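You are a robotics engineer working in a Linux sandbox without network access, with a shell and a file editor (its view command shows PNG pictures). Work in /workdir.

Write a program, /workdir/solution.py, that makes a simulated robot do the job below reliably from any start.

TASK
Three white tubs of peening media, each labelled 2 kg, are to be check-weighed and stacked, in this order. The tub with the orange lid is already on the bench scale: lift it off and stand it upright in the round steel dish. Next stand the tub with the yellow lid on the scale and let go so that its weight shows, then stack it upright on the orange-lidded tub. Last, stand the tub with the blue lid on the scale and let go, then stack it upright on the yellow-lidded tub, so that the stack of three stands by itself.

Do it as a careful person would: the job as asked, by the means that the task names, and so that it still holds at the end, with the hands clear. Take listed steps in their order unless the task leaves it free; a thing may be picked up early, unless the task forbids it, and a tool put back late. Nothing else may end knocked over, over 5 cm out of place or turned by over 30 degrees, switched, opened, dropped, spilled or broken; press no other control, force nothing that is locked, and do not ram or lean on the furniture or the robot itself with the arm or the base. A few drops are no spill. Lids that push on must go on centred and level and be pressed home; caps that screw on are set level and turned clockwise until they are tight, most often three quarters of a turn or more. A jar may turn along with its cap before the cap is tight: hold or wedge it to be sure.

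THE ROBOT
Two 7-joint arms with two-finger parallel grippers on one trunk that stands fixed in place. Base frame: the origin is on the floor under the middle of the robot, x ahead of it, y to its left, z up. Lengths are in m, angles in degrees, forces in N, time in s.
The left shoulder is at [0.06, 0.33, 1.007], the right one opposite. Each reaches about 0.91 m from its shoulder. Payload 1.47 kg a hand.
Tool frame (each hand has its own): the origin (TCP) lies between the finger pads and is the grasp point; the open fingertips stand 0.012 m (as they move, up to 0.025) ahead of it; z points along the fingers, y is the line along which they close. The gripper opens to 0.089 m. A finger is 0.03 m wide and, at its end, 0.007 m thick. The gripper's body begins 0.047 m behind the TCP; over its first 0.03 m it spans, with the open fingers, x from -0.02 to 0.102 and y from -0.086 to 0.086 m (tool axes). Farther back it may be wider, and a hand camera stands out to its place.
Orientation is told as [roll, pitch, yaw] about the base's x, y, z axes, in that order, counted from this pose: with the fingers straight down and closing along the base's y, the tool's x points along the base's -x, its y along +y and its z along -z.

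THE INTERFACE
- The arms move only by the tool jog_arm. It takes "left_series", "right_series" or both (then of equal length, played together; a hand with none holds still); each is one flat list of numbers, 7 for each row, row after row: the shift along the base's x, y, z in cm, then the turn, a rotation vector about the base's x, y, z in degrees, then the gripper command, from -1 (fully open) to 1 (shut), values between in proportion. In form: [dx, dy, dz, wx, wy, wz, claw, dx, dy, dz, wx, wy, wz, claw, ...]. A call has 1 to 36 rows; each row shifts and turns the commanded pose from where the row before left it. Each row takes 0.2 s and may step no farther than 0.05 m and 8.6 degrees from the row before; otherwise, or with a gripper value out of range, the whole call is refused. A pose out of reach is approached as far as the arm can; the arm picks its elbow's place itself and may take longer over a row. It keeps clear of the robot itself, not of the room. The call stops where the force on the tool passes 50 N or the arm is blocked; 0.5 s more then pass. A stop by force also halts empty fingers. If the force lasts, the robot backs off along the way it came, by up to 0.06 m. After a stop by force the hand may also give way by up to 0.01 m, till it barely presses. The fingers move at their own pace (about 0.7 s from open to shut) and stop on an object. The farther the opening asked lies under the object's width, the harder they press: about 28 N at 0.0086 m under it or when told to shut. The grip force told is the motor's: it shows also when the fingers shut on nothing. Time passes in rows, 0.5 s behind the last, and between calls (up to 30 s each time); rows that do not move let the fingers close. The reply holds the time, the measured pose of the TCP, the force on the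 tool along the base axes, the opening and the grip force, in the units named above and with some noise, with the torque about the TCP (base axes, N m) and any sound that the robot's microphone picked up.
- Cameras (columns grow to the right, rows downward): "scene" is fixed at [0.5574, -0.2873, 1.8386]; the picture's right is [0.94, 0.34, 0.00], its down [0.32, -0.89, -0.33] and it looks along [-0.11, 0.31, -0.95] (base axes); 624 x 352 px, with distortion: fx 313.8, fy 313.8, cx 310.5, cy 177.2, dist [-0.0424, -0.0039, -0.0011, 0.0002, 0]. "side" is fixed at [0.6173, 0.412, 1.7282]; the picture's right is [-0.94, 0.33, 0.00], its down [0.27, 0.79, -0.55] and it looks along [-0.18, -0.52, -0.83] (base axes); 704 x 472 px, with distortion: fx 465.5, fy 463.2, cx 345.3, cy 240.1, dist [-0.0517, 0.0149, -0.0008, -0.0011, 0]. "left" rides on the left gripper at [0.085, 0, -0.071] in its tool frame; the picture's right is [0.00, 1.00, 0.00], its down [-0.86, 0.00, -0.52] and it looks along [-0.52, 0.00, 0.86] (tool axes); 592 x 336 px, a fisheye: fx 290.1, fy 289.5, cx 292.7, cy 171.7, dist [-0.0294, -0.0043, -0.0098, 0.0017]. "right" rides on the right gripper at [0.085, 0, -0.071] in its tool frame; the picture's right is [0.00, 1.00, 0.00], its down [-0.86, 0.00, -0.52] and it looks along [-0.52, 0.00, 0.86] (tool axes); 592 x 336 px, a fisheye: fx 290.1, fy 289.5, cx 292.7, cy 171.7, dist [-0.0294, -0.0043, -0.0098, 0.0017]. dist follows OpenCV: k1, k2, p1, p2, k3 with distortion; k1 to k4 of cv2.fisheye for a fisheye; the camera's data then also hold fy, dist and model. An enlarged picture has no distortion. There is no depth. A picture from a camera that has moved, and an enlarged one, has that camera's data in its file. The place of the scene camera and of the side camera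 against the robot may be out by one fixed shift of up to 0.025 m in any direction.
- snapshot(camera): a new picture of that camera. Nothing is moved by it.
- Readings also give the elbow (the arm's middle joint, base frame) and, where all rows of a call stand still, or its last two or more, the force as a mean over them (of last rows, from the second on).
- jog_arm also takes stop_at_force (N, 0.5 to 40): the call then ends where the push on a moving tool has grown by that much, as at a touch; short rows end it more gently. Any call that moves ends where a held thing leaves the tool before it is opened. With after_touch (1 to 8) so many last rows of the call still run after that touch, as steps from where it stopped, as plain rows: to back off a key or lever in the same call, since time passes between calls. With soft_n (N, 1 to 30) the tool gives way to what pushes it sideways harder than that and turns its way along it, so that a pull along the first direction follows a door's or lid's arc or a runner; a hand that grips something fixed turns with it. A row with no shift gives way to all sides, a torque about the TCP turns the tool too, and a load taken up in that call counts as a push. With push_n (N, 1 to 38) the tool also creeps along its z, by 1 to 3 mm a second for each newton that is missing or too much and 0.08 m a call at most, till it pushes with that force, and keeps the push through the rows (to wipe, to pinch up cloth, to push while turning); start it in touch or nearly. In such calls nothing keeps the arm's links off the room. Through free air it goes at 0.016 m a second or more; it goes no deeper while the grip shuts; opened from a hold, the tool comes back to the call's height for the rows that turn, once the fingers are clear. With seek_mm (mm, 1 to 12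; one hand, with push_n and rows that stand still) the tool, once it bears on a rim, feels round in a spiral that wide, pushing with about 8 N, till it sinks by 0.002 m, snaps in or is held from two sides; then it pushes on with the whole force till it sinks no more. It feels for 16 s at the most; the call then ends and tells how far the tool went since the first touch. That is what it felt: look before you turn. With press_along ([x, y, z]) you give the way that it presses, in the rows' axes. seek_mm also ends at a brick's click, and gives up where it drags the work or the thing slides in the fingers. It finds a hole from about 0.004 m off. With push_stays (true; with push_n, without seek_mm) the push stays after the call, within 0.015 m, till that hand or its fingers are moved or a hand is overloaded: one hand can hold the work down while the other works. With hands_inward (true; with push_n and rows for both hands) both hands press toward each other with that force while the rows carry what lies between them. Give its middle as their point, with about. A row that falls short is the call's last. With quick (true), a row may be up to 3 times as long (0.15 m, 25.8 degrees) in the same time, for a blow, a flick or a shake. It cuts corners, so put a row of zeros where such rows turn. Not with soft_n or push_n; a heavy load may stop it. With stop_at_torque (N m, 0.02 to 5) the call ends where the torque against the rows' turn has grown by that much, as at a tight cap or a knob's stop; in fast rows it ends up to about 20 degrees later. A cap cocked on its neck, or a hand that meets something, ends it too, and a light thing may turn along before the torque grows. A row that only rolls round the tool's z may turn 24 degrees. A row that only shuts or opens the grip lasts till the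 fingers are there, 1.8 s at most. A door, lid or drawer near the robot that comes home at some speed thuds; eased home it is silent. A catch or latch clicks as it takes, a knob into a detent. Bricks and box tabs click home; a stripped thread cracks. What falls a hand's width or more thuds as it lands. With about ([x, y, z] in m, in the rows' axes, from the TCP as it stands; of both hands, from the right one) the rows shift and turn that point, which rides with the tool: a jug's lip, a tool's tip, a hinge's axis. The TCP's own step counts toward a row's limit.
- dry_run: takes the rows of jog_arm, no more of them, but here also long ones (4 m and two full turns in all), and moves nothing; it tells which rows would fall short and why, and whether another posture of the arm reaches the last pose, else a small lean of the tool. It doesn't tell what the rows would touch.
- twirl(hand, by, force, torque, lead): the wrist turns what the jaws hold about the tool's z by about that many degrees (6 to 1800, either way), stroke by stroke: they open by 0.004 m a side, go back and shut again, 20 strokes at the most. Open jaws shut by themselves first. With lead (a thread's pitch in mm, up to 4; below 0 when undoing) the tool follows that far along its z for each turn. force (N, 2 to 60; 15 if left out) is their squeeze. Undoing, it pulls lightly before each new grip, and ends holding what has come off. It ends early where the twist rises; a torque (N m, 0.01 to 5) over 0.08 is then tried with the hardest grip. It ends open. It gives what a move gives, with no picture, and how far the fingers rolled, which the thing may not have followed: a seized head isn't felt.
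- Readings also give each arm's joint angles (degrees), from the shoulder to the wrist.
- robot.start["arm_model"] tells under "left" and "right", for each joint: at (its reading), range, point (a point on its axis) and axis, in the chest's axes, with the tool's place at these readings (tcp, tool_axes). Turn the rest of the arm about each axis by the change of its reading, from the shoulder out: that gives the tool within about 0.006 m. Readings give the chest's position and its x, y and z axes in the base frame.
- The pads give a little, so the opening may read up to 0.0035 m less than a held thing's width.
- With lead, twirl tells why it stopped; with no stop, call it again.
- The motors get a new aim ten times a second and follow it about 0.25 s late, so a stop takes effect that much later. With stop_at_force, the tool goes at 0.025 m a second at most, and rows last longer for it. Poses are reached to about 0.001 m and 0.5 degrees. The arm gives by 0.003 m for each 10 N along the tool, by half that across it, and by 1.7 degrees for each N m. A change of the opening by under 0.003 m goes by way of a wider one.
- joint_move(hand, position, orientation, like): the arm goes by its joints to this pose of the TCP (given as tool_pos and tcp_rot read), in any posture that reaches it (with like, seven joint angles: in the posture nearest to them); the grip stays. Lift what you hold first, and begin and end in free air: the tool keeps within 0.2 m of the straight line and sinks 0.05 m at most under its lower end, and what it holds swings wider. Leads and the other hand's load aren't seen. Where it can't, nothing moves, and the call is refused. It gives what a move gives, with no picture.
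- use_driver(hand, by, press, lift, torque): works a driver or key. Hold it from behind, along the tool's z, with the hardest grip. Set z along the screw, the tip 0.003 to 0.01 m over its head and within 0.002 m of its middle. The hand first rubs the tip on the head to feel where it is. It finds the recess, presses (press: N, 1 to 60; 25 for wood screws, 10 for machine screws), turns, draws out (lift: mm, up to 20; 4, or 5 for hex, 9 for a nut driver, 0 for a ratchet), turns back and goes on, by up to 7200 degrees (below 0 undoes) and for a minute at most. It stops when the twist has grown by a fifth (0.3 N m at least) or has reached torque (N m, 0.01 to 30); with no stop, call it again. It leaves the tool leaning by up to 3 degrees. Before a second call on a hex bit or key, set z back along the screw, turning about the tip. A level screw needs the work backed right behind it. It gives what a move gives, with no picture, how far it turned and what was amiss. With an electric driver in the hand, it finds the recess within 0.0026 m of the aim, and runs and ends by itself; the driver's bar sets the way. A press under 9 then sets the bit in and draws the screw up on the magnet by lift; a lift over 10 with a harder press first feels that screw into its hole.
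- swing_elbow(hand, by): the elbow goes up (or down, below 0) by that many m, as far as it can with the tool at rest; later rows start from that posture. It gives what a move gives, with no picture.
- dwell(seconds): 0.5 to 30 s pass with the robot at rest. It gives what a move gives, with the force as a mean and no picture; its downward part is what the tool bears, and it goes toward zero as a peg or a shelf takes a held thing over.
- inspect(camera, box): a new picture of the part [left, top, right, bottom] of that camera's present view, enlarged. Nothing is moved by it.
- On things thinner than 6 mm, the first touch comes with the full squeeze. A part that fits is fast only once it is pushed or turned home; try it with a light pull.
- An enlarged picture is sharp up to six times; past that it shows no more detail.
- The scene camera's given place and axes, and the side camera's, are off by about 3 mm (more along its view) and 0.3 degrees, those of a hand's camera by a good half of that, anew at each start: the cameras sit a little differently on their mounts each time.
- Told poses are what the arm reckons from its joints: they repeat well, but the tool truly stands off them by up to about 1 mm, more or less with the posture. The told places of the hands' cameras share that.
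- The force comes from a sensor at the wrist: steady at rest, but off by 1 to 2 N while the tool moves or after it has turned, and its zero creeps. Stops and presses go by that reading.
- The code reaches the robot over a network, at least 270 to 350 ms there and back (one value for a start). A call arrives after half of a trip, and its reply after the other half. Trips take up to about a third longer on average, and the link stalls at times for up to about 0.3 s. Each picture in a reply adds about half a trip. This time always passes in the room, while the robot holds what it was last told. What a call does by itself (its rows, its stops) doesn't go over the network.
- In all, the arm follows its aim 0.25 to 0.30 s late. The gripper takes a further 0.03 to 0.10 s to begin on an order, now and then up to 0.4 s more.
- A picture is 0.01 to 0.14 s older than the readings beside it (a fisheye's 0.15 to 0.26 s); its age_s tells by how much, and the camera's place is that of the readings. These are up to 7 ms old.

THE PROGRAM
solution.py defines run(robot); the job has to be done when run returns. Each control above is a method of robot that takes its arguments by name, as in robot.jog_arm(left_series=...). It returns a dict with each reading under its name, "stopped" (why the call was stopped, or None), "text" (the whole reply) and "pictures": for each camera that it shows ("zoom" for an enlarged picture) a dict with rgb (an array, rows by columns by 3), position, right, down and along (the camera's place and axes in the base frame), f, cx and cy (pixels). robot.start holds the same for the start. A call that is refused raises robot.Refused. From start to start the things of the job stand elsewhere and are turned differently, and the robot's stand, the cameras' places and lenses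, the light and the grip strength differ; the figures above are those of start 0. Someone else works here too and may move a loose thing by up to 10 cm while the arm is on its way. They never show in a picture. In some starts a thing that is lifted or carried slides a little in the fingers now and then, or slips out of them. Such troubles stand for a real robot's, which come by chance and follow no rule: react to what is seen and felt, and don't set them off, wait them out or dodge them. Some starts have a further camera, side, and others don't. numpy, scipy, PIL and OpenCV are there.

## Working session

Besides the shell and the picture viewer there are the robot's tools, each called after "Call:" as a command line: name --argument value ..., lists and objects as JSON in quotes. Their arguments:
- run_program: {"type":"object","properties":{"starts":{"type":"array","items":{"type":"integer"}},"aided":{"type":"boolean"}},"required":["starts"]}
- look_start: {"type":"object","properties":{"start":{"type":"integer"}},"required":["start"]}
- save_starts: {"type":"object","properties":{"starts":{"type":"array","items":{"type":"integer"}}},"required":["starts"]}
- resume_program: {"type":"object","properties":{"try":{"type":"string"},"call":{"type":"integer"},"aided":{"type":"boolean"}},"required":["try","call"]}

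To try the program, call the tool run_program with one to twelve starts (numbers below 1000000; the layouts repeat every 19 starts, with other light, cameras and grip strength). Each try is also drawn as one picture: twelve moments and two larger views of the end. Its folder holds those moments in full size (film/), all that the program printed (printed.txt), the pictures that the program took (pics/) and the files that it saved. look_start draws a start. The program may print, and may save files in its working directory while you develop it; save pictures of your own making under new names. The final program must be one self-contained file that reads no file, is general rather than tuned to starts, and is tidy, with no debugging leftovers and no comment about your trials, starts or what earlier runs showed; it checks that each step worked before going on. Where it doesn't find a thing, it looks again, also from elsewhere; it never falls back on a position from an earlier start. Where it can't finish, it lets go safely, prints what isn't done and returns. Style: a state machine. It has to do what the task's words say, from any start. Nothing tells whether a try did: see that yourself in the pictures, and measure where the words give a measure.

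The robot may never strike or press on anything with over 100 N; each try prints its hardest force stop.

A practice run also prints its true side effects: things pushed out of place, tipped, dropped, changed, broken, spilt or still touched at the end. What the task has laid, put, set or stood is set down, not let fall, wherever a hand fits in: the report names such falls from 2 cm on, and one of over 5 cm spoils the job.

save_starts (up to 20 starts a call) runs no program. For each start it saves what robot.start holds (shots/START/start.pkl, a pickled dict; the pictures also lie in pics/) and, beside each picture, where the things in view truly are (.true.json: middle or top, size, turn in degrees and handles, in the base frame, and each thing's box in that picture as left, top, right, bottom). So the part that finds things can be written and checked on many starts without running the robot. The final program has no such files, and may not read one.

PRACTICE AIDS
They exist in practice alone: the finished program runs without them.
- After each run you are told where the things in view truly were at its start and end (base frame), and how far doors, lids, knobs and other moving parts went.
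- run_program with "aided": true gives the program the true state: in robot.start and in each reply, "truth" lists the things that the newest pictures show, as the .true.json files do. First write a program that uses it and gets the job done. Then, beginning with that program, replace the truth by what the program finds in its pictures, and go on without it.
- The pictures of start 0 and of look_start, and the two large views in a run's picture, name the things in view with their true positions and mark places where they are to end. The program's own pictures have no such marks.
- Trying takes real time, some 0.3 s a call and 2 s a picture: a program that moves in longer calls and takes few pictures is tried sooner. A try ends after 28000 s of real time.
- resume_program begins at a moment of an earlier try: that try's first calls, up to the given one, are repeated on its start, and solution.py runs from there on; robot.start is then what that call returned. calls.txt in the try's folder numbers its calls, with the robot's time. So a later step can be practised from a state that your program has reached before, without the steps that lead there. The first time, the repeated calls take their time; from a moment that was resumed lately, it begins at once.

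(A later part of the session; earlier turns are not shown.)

View /workdir/pics/s106.png

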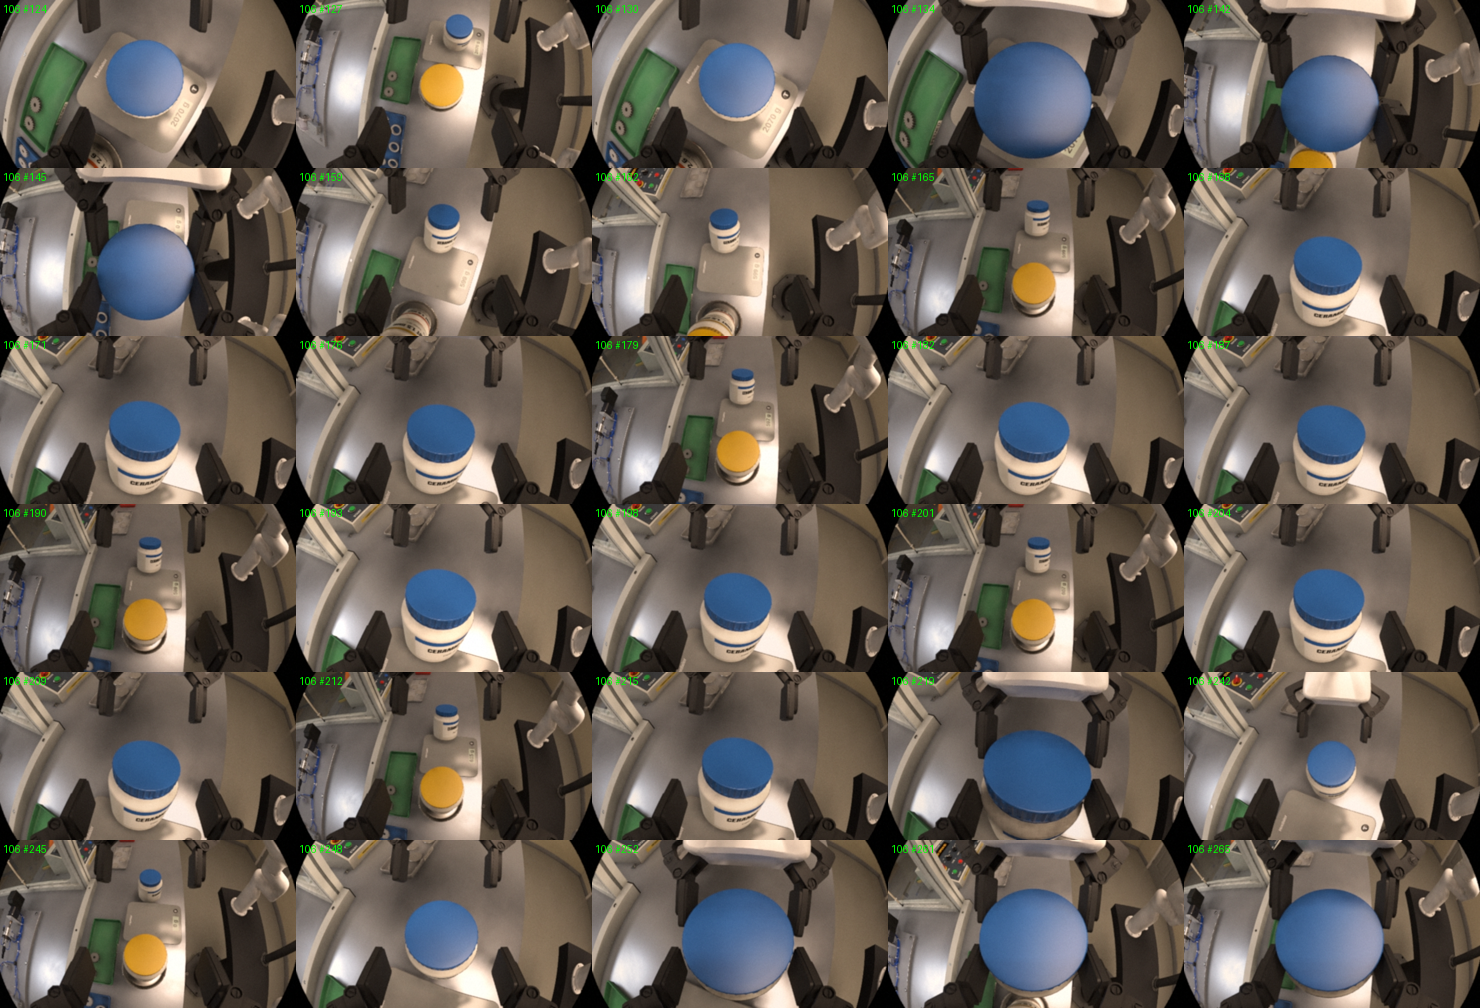

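View /workdir/pics/s_rest.png

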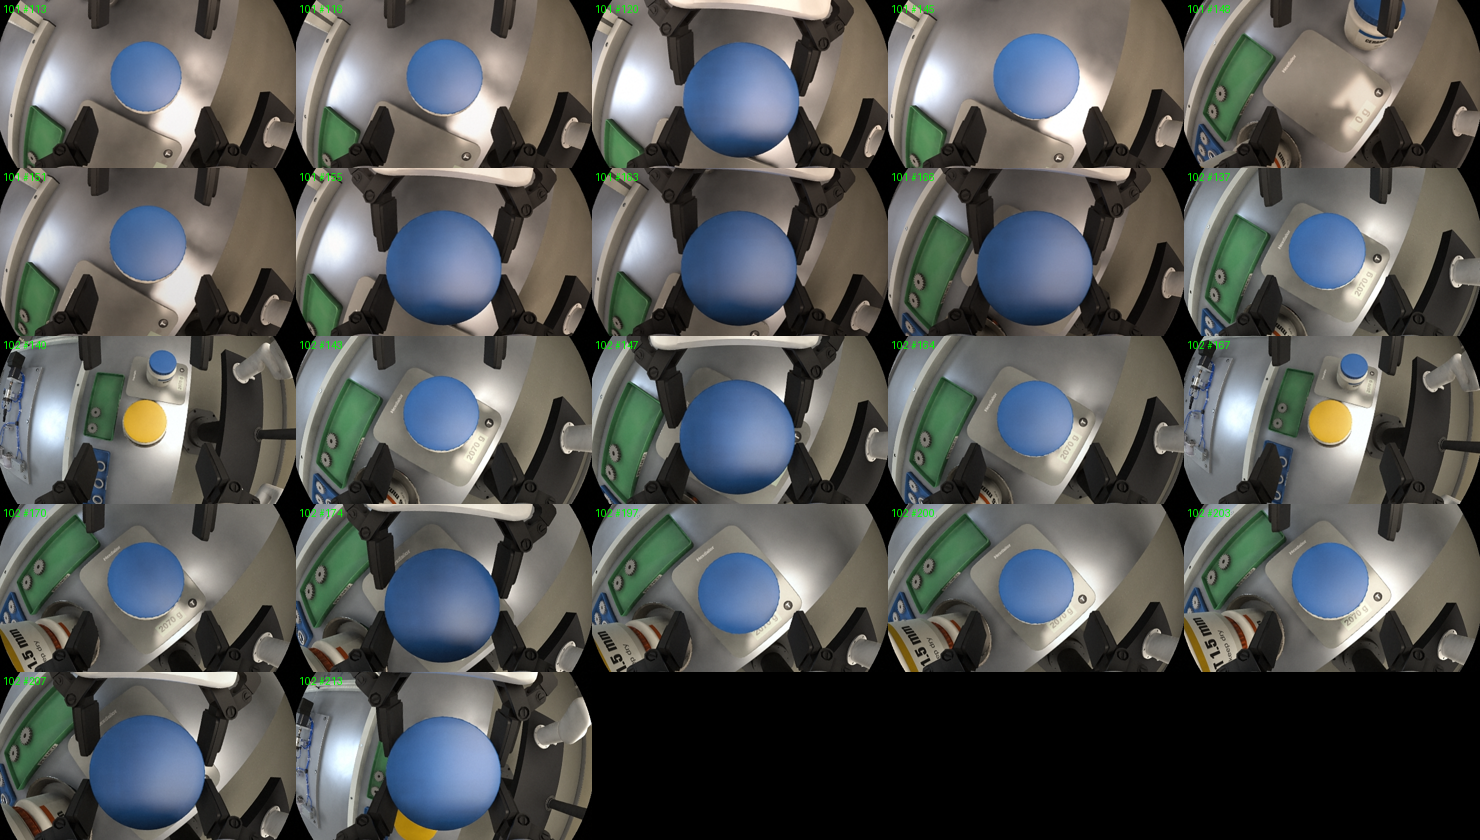

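View /workdir/pics/s_rest2.png

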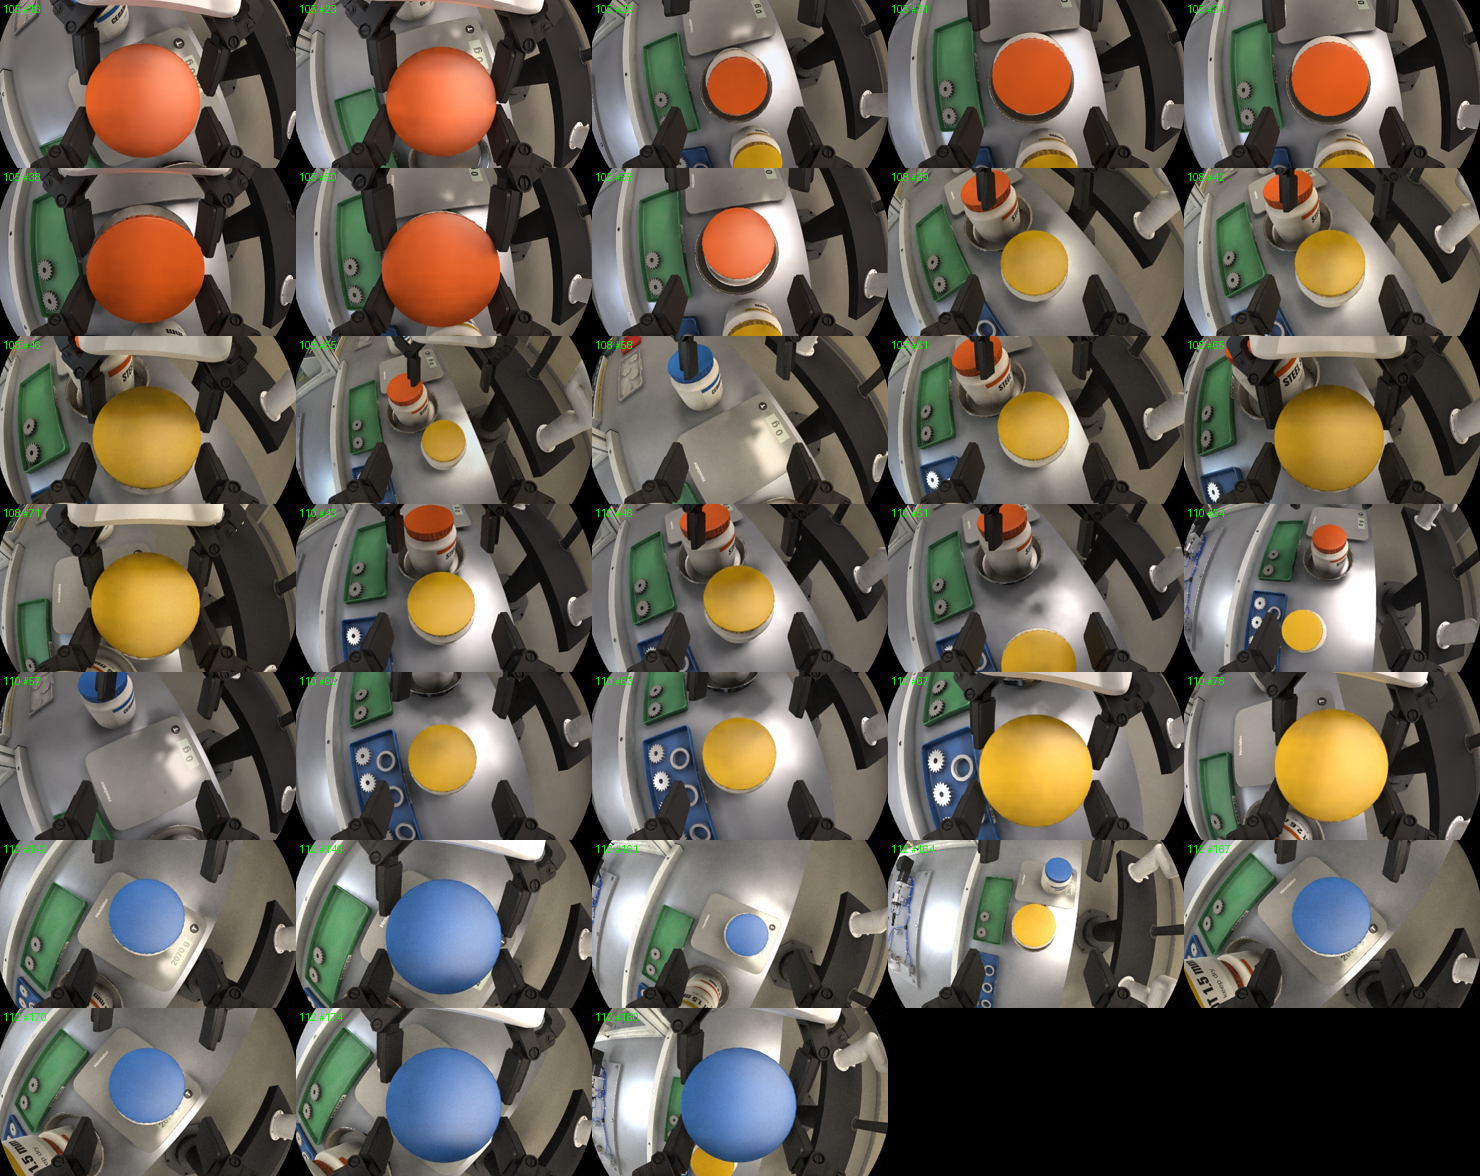

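```bash
cd /workdir && md5sum solution.py fallback_v4.py && cat src/e_job.py
```

```text
a6c912c921094c64fd75e614fba74c0d  solution.py
a6c912c921094c64fd75e614fba74c0d  fallback_v4.py


# ---------------------------------------------------------------------------------------------
# The job
# ---------------------------------------------------------------------------------------------

class Scene:
    """What is known of the bench: its height and the middle of each thing's top."""

    HEIGHTS = {"dish": DISH_HEIGHT, "scale": SCALE_HEIGHT}
    MACHINE_BEHIND_SCALE = 0.26

    def __init__(self):
        self.bench = None
        self.places = {}
        self.missing = [*LID_HUES, *SHAPES]    # the last place of a missing thing is only kept clear of
        self.fallen = {}                       # the axis of each tub that has fallen over

    def obstacles(self, but=None):
        columns = [column for colour in LID_HUES if colour in self.places and colour != but
                   for column in tub_columns(self.places[colour], self.fallen.get(colour))]
        if "dish" in self.places:
            columns.append(Column(self.places["dish"], DISH_RADIUS))
        if "scale" in self.places:  # a column this wide stands for the machine's flat front
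            columns.append(Column(self.places["scale"] + [self.MACHINE_BEHIND_SCALE + 50, 0, 2], 50))
        return columns

    def seat(self, support):
        """Where a tub's lid is to be when the tub stands on this support."""
        place = self.places[support]
        if support == "dish":
            return at_height(place, self.bench + DISH_FLOOR + TUB_HEIGHT)
        if support == "scale":
            from_dish = (place - self.places["dish"]) / apart(place, self.places["dish"])
            return at_height(place + 0.015 * from_dish, self.bench + SCALE_HEIGHT + TUB_HEIGHT)
        return place + TUB_HEIGHT * UP

    def stands(self, tub, support, within):
        """Whether a tub is centred on a support, and upright: a lean would raise its lid."""
        lid, seat = self.places[tub], self.seat(support)
        return apart(lid, seat) < within and -0.012 < lid[2] - seat[2] < within / 2

    def covers(self, tub, support):
        lid, reach = self.places[tub], 0.12 if support == "scale" else 0.07
        return apart(lid, self.places[support]) < reach and lid[2] > self.seat(support)[2] - 0.009

    def covered(self, support):
        return any(self.covers(tub, support) for tub in LID_HUES)

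    def beside_dish(self, tub):
        near = apart(self.places[tub], self.places["dish"]) < DISH_RADIUS + TUB_RADIUS + 0.02
        return near and not self.covers(tub, "dish")

    def grounds(self, place, within, but):
        """The heights of what lies under a round patch."""
        scale, dish = self.places["scale"], self.places["dish"]
        things = self.obstacles(but) + [Column(scale + SCALE_BUTTON + 0.01 * UP, 0.018)]
        heights = set()
        for point in (place + out * unit(a) for out in np.linspace(0, within, 5) for a in range(0, 360, 15)):
            tops = [thing.top[2] for thing in things if apart(point, thing.top) < thing.radius]
            if apart(point, dish) < DISH_RADIUS - 0.012 and len(tops) == 1:
                tops = [self.bench + DISH_FLOOR]
            heights.add(max([self.bench + SCALE_HEIGHT * np.all(np.abs(point - scale)[:2] < SCALE_SIZE / 2), *tops]))
        return heights

    def slides(self, tub):
        """The places to which a tub could slide on level ground, the nearest first.  None is nearer the machine."""
        lid = self.places[tub]
        level, front = min(self.grounds(lid, 0.02, tub)), min(self.places["scale"][0] - 0.05, lid[0] - 0.001)
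        for length, azimuth in product((0.025, 0.05, 0.075, 0.1), (180, 150, 210, 120, 240, 90, 270)):
            middle, end = (lid + share * length * unit(azimuth) for share in (0.5, 1.0))
            passed = self.grounds(middle, TUB_RADIUS - 0.002, tub) | self.grounds(end, TUB_RADIUS + 0.003, tub)
            if end[0] > front and max(passed) <= level and self.grounds(end, 0.035, tub) == {level}:
                yield end

    def way_up(self, tub):
        """The path for a pinch on a fallen tub's lid that tips it upright over the edge of its foot.

        On the way the foot is dragged along, if need be, to where the tub has level ground to stand on.
        The fingers keep a little to the side of the lid's top, clear of the tub's shoulder.
        """
        lid, axis = self.places[tub], self.fallen[tub]
        ahead, pinch = at_height(axis, 0.0) / np.hypot(*axis[:2]), lid - PINCH_DEPTH * axis
        edge = lid - TUB_HEIGHT * axis + TUB_RADIUS * np.cross(np.cross(UP, ahead), axis)
        ground = min(self.grounds(edge, 0.015, tub), key=lambda height: abs(height - edge[2]))
        arm = complex(-TUB_RADIUS, TUB_HEIGHT - PINCH_DEPTH)
        first = np.arcsin(np.clip((pinch[2] - ground) / abs(arm), -1, 1))
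        edge = goal = at_height(pinch - abs(arm) * np.cos(first) * ahead, ground)
        for drag in np.arange(0.0, 0.14, 0.01):
            middle = edge + (drag - TUB_RADIUS) * ahead
            level = max(self.grounds(middle, TUB_RADIUS + 0.005, tub))
            if level <= ground and self.grounds(middle, 0.025, tub) == {level}:
                goal = at_height(edge + drag * ahead, level)
                break
        arc = abs(arm) * np.exp(1j * np.linspace(first, np.angle(arm), 11)) + 0.005
        return [edge + min(k / 5, 1) * (goal - edge) + point.real * ahead + point.imag * UP
                for k, point in enumerate(arc)]

    def spot(self, views, name):
        """A thing's place as seen from afar, for which its height must be known or rounded to a tier."""
        if name in SHAPES:
            return find_shape(views, name, self.bench + self.HEIGHTS[name], self.places.get(name))
        if name in self.missing:
            lid = find_lid(views, name)
            tier = 1 if lid is None else max(round((lid[2] - self.bench) / TUB_HEIGHT), 1)
            return find_lid(views, name, self.bench + DISH_FLOOR + tier * TUB_HEIGHT, least=0.52)
        return find_lid(views, name, self.places[name][2], least=0.52)

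    def survey(self, views):
        """Add the things that are missing."""
        if self.bench is None:
            lid = find_lid(views, "orange")
            if lid is None:
                return
            self.bench = lid[2] - TUB_HEIGHT - SCALE_HEIGHT
        for name in list(self.missing):
            place = self.spot(views, name)
            if place is None and name in LID_HUES and name in self.places:
                place, axis = find_tipped(views, name)
                if axis[2] < 0.7:
                    self.fallen[name] = axis
            if place is not None:
                self.places[name] = place
                self.missing.remove(name)

    def watch(self, views, but):
        """Take note of the other tubs that have been moved."""
        for colour in LID_HUES:
            if colour != but and not self.covered(colour):
                lid = self.spot(views, colour)
                if lid is not None and 0.015 < apart(lid, self.places[colour]) < 0.2:
                    self.move(colour, lid)

    def move(self, name, place):
        """A stacked tub found elsewhere at its old height has taken along what it stood on."""
        old = self.places[name]
        if name in LID_HUES and abs(place[2] - old[2]) < 0.008:
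            place = at_height(place, old[2])
            for other, under in self.places.items():
                if other != "scale" and under[2] < old[2] and apart(under, old) < 0.03:
                    self.places[other] = under + place - old
        self.places[name] = place


class GiveUp(Exception):
    """The job cannot be finished; the text says why."""


class Job:
    """The state machine.  Each state is a method that returns the next state, or None at the end.

    begin -> search -> next_step -> check_goal -> approach -> grip -> lift -> carry -> lower -> release -> verify

    A carry that goes wrong is ended by way of turn_back, go_on and put_back.  stand_up rights a fallen tub,
    and make_room slides one that is hemmed in.  A step that fails in any state comes back to next_step and
    is begun anew from fresh pictures.  After the last step comes finish.
    """

    STEPS = (("orange", "dish"), ("yellow", "scale"), ("yellow", "orange"), ("blue", "scale"), ("blue", "yellow"))
    MOST_TRIES = 10
    VIEWPOINTS = ((0.48, 0.0, 1.22), (0.50, -0.16, 1.22), (0.50, 0.16, 1.22), (0.55, -0.08, 1.27), (0.55, 0.08, 1.27),
                  (0.44, -0.28, 1.22), (0.44, 0.28, 1.22))
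    REST = Stance(np.array([0.40, 0.0, 1.27]), np.array([100.0, -100.0]), np.array([45.0, 45.0]), 0.08)
    PARKED = replace(REST, spread=0.25)
    UNWINDING = REST.at([0.55, 0.0, 1.3])

    def __init__(self, robot):
        self.robot = robot
        self.hands = Hands(robot, self.REST.at(self.VIEWPOINTS[0]))
        self.planner = Planner(robot.start)
        self.scene = Scene()
        self.done = 0              # how many of the steps are done
        self.tries = Counter()     # how often each has been begun
        self.misses = Counter()    # how often its tub has been set down badly
        self.tub = self.support = None
        self.way = []              # the stances in which the tub is carried
        self.reached = 0           # the index of the last stance that it has reached
        self.halts = 0             # how often its way has been broken off
        self.returning = False     # the way now leads back to where it was picked up
        self.doubted = set()       # the steps whose support has looked moved during a carry
        self.set_down = False      # the tub was lowered onto its support before it was let go

    def run(self):
        state = self.begin
        try:
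            while state:
                state = state()
            print("Done: the tubs are weighed and stand stacked in the dish.")
        except (GiveUp, self.robot.Refused) as reason:
            self.let_go_safely()
            left = [f"stand the {tub}-lidded tub on the {support}{'-lidded tub' * (support in LID_HUES)}"
                    for tub, support in self.STEPS[min(self.done, len(self.STEPS) - 1):]]
            print(f"Stopped: {reason}. Not done: {'; '.join(left)}.")

    # Helpers

    def look(self):
        return [View(self.robot.snapshot(camera=hand)["pictures"][hand]) for hand in HANDS]

    def go(self, stance):
        """Move the empty hands, keeping clear of all that is known.  Before a long way, unwind the arms in free air."""
        hands = self.hands

        def travel(end):
            return hands.follow(self.planner.transit(hands.stance, end, self.scene.obstacles())[1:], 0.15)

        def may_unwind(at):
            return any(map(hands.wound_up, HANDS)) and all(top[2] < at[2] - 0.09 for top in self.scene.places.values())

        if hands.stance.distance(stance) > 0.06 and may_unwind(self.UNWINDING.centre):
            travel(self.UNWINDING)
            if may_unwind(hands.centre()):
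                hands.unwind(self.UNWINDING)
        return travel(stance)

    def go_over(self, centre, spread=HOVER_SPREAD):
        return self.go(self.planner.view(centre, spread, self.scene.obstacles()))

    def plan(self, source):
        """Find the way for the tub from this place to its support.  Returns the room that the hands have on it."""
        scene = self.scene
        self.way, room = self.planner.carry(source, scene.seat(self.support), scene.obstacles(self.tub), scene.bench)
        return room

    def lose(self, name):
        """Search for a thing that is not where it was, beginning over that place."""
        self.scene.missing.append(name)
        self.scene.fallen.pop(name, None)
        return lambda: self.search(first=[at_height(self.scene.places[name] - [0.02, 0, 0], self.scene.bench + 0.3)])

    def let_go_safely(self):
        if self.hands.gripping().any():
            self.feel_down(self.scene.bench + TUB_HEIGHT)
        self.hands.open()
        self.hands.follow([self.hands.stance.hover()], 0.06)
        self.go(self.REST)

    def feel_down(self, height):
        """Lower the tub, to a little under this height at most.  Returns whether something took its weight."""
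        hands = self.hands
        for _ in range(60):
            hands.withdraw_empty()
            share, above = hands.loads().sum() / TUB_WEIGHT, hands.centre()[2] - height
            if share < 0.22 or above < -0.01:
                break
            if share > 0.8 and above > 0.004:
                hands.follow([hands.stance.shifted(-above * UP)], 0.025, stop_at_force=6)
            else:
                hands.follow([hands.stance.shifted(-(0.0025 if share > 0.6 else 0.0017) * UP)], 0.025)
        return hands.gripping().any() and hands.loads().sum() < 0.22 * TUB_WEIGHT

    def move_alone(self, path, attitudes):
        """Pinch the lid with one hand and take it along a path on which the ground bears much of the tub's weight."""
        hands = self.hands
        i, way, room = self.planner.single(path, attitudes, self.PARKED, self.scene.obstacles(but=self.tub))
        if room < -0.01:
            raise GiveUp(f"no hand can get at the {self.tub}-lidded tub")
        if self.go(self.PARKED) and self.go(way[0]) and hands.follow([way[1]], 0.025, stop_at_force=6):
            hands.shut([i])
            if hands.gripping().any() and hands.follow(way[2:-1], 0.025, stop_at_force=25):
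                self.scene.places[self.tub] = path[-1] + PINCH_DEPTH * UP
                self.scene.fallen.pop(self.tub, None)
        hands.open()
        hands.follow([hands.stance.shifted(HOVER_RISE * UP)], 0.05)
        self.go(self.PARKED)

    def goal_moved(self, views):
        """Whether the support is seen elsewhere.  Once it has been measured anew, that measure counts."""
        if self.done in self.doubted:
            return False
        place = self.scene.spot(views, self.support)
        limit = 0.03 if self.support == "scale" else 0.012
        if place is not None and apart(place, self.scene.places[self.support]) > limit:
            self.doubted.add(self.done)
        return self.done in self.doubted

    # States

    def begin(self):
        """Turn the hands from how they stand into their first stance."""
        self.hands.hold()
        return self.search

    def search(self, first=()):
        """Look from one place after another until nothing is missing."""
        for centre in (*first, *self.VIEWPOINTS):
            height = max([centre[2]] + [top[2] + 0.1 for top in self.scene.places.values()])
            self.go_over(at_height(centre, height), spread=0.06)
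            self.scene.survey(self.look())
            if not self.scene.missing:
                return self.next_step
        names = [f"{name}-lidded tub" if name in LID_HUES else name for name in self.scene.missing]
        raise GiveUp("I see no " + " and no ".join(names))

    def next_step(self):
        """Take up the first step that is not done.  A tub that has dropped against the dish is first stood clear."""
        for index, (tub, support) in enumerate(self.STEPS[:self.done]):
            if support != "scale" and not self.scene.stands(tub, support, 0.025):
                self.done = index
                break
        self.tries[self.done] += 1
        if self.tries[self.done] > self.MOST_TRIES:
            raise GiveUp("a step has failed too often")
        if self.scene.fallen:
            self.tub = next(iter(self.scene.fallen))
            return self.stand_up
        if self.done == len(self.STEPS):
            return self.finish
        self.tub, self.support = self.STEPS[self.done]
        self.set_down = False
        if self.support == "dish" and self.scene.beside_dish(self.tub):
            self.support = "scale"
        return self.approach if self.scene.covered(self.support) else self.check_goal

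    def check_goal(self):
        """Measure the support from straight above, while the hands are empty."""
        scene, support = self.scene, self.support
        if self.plan(scene.places[self.tub]) > 0:
            self.go(self.way[-1].hover())
        else:
            self.go_over(scene.seat(support) + HOVER_RISE * UP)
        views = self.look()
        scene.watch(views, but=support)
        place = find_lid(views, support) if support in LID_HUES else scene.spot(views, support)
        if place is None:
            return self.lose(support)
        moved = np.linalg.norm(place - scene.places[support]) > 0.015
        scene.move(support, place)
        return self.next_step if moved else self.approach

    def approach(self):
        """Hover over the tub and measure it, until the hands are right over it."""
        scene = self.scene
        for _ in range(4):
            has_room = self.plan(scene.places[self.tub]) > 0
            if has_room:
                self.go(self.way[0].hover())
            else:
                self.go_over(scene.places[self.tub] + HOVER_RISE * UP)
            views = self.look()
            scene.watch(views, but=self.tub)
            lid = find_lid(views, self.tub)
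            if lid is None:
                lid, axis = find_tipped(views, self.tub)
                if lid is None or axis[2] < 0.7:
                    return self.lose(self.tub)
            correction = lid - scene.places[self.tub]
            scene.places[self.tub] = lid
            if np.linalg.norm(correction) < 0.005:
                break
        else:
            return self.next_step
        if not has_room:
            return self.make_room
        if self.done == 0 and apart(lid, scene.places["scale"]) < 0.04:
            scene.bench = lid[2] - TUB_HEIGHT - SCALE_HEIGHT
        self.way[:2] = [stance.shifted(correction) for stance in self.way[:2]]
        return self.grip

    def make_room(self):
        """Slide a tub that two hands cannot get at to a freer place.

        The hand pulls nearly along the line on which its fingers close, so that the tub cannot pivot between them.
        """
        lid = self.scene.places[self.tub]
        goal = next((place for place in self.scene.slides(self.tub) if self.plan(place) > 0.003), None)
        if goal is None:
            raise GiveUp(f"the hands have no room to carry the {self.tub}-lidded tub")
        path = [place - PINCH_DEPTH * UP for place in (lid, lid + 0.006 * UP, goal + 0.006 * UP, goal)]
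        azimuths = [a for a in range(0, 360, 10) if abs(unit(a) @ (goal - lid)) < 0.45 * apart(lid, goal)]
        self.move_alone(path, product(azimuths, (30, 45, 15, 0)))
        return self.next_step

    def stand_up(self):
        """Measure a fallen tub from above, and tip it upright while its lid pivots between the fingers."""
        scene = self.scene
        self.go_over(scene.places[self.tub] + 0.15 * UP, spread=0.08)
        lid, axis = find_tipped(self.look(), self.tub)
        if axis[2] < 0.7:
            scene.places[self.tub], scene.fallen[self.tub] = lid, axis
            azimuth = np.degrees(np.arctan2(axis[1], axis[0]))
            attitudes = [*product([azimuth], (30, 22, 38, 15)), *product([azimuth + 180], (-15, -30, 0, 10))]
            self.move_alone(scene.way_up(self.tub), attitudes)
        return self.lose(self.tub)

    def grip(self):
        """Shut on the lid.  If the fingers feel that they are too deep or off its middle, shift and shut again."""
        hands = self.hands
        if not (hands.follow([self.way[0].hover()], 0.05) and hands.follow([self.way[0]], 0.025, stop_at_force=6)):
            return self.release
        lid = find_lid(self.look(), self.tub, self.way[0].centre[2], least=0.45)
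        if lid is None or apart(lid, hands.centre()) > 0.005:
            return self.release
        hands.shut()
        for _ in range(2):
            if hands.too_deep().any():
                self.way = [replace(stance, aside=stance.aside + np.outer(hands.too_deep(), UP)) for stance in self.way]
            elif hands.gripping().all() and 0.0015 < np.linalg.norm(hands.off_middle()) < 0.007:
                self.way[:2] = [stance.shifted(hands.off_middle()) for stance in self.way[:2]]
            else:
                break
            hands.open()
            hands.follow([self.way[0]], 0.025, stop_at_force=6)
            hands.shut()
        return self.lift if np.all(np.abs(hands.gaps() - 0.0775) < 0.006) else self.release

    def lift(self):
        """Take the tub's weight, half in each hand."""
        hands = self.hands
        self.reached, self.halts, self.returning = 0, 0, False
        for rise in (0.01, 0.02, 0.03):
            hands.follow([self.way[0].shifted(rise * UP)], 0.015)
            hands.share_load()
            if hands.slipping():
                break
            if hands.loads().sum() > 0.8 * TUB_WEIGHT:
                return self.carry
        return self.put_back

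    def carry(self):
        """Go on by one stretch, then check the hold and, when it comes into view, the support."""
        hands, way, last = self.hands, self.way, len(self.way) - 2
        lookout = max([0] + [k for k in range(last) if apart(way[k].centre, way[-1].centre) > 0.11])
        end = min(self.reached + 3, lookout if self.reached < lookout else last)
        arrived = hands.follow(way[self.reached + 1:end + 1], 0.08)
        self.reached = end if arrived else min(range(self.reached, end), key=lambda k: (
            way[k].distance(hands.stance) + hands.stance.distance(way[k + 1]) - way[k].distance(way[k + 1])))
        one_handed = hands.withdraw_empty()
        if not hands.gripping().any():
            return self.release
        if one_handed and self.reached > last / 2:
            return self.go_on
        if one_handed or not arrived:
            return self.turn_back
        if hands.loads().sum() < 0.55 * TUB_WEIGHT:
            return self.go_on
        hands.share_load()
        if not (self.returning or self.halts):
            if (hands.slipping() and end <= last / 2) or (end == lookout and self.goal_moved(self.look())):
                return self.turn_back
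        return self.lower if end == last else self.carry

    def turn_back(self):
        """Head for where the tub was picked up."""
        if not self.returning:
            self.way, self.reached, self.returning = self.way[::-1], len(self.way) - 2 - self.reached, True
        return self.go_on

    def go_on(self):
        """Take up the rest of the way, a little higher, since the tub may have sunk or caught on something."""
        here = self.hands.stance
        rest = [replace(s.shifted(0.012 * UP), aside=here.aside) for s in (here, *self.way[self.reached + 1:])]
        self.way, self.reached = [here] + rest, 0
        self.halts += 1
        return self.carry if self.halts <= 3 else self.put_back

    def lower(self):
        """Centre the tub's foot over its support, as it now hangs in the fingers, and stand it there."""
        if self.returning:
            return self.put_back
        hands, seat = self.hands, self.scene.seat(self.support)
        views = self.look()
        if self.goal_moved(views):
            return self.turn_back
        lid = find_lid(views, self.tub)
        lid = hands.centre() if lid is None else lid
        lean = (hands.hang() - lid) @ hands.stance.line()
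        foot = lid + lean * min(abs(lean) / 0.004, 2) * hands.stance.line()
        seat = seat - (foot - hands.centre())
        hands.follow([hands.stance.shifted(at_height(seat - hands.centre(), 0.0))], 0.025)
        self.set_down = self.feel_down(seat[2]) and hands.centre()[2] < seat[2] + 0.01
        return self.release if self.set_down or not hands.gripping().any() else self.turn_back

    def put_back(self):
        """Stand the tub on whatever is under it."""
        self.feel_down(self.scene.bench + TUB_HEIGHT)
        return self.release

    def release(self):
        """Let go, and rise clear of the lid."""
        self.scene.places[self.tub] = self.hands.centre()
        self.hands.open()
        self.hands.follow([self.hands.stance.hover()], 0.05)
        return self.verify

    def verify(self):
        """Let the weight show, and look where the tub has come to stand."""
        if self.set_down and self.support == "scale":
            self.hands.wait(2.0)
        lid = find_lid(self.look(), self.tub)
        if lid is None:
            return self.lose(self.tub)
        self.scene.places[self.tub] = lid
        if self.set_down and self.support == self.STEPS[self.done][1]:
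            within = 0.02 if self.support == "scale" else min(0.008 + 0.003 * self.misses[self.done], 0.014)
            if self.scene.stands(self.tub, self.support, within):
                self.done += 1
            else:
                self.misses[self.done] += 1
        return self.next_step

    def finish(self):
        """Draw the hands back and see that the stack still stands, unless a search has just shown that."""
        top = self.scene.places["blue"]
        self.go_over(top + [-0.15, 0.0, 0.08], spread=0.08)
        if self.tries[self.done] == 1:
            lid = self.scene.spot(self.look(), "blue")
            if lid is None or apart(lid, top) > 0.015:
                return self.lose("blue")
        return None


def run(robot):
    Job(robot).run()
```

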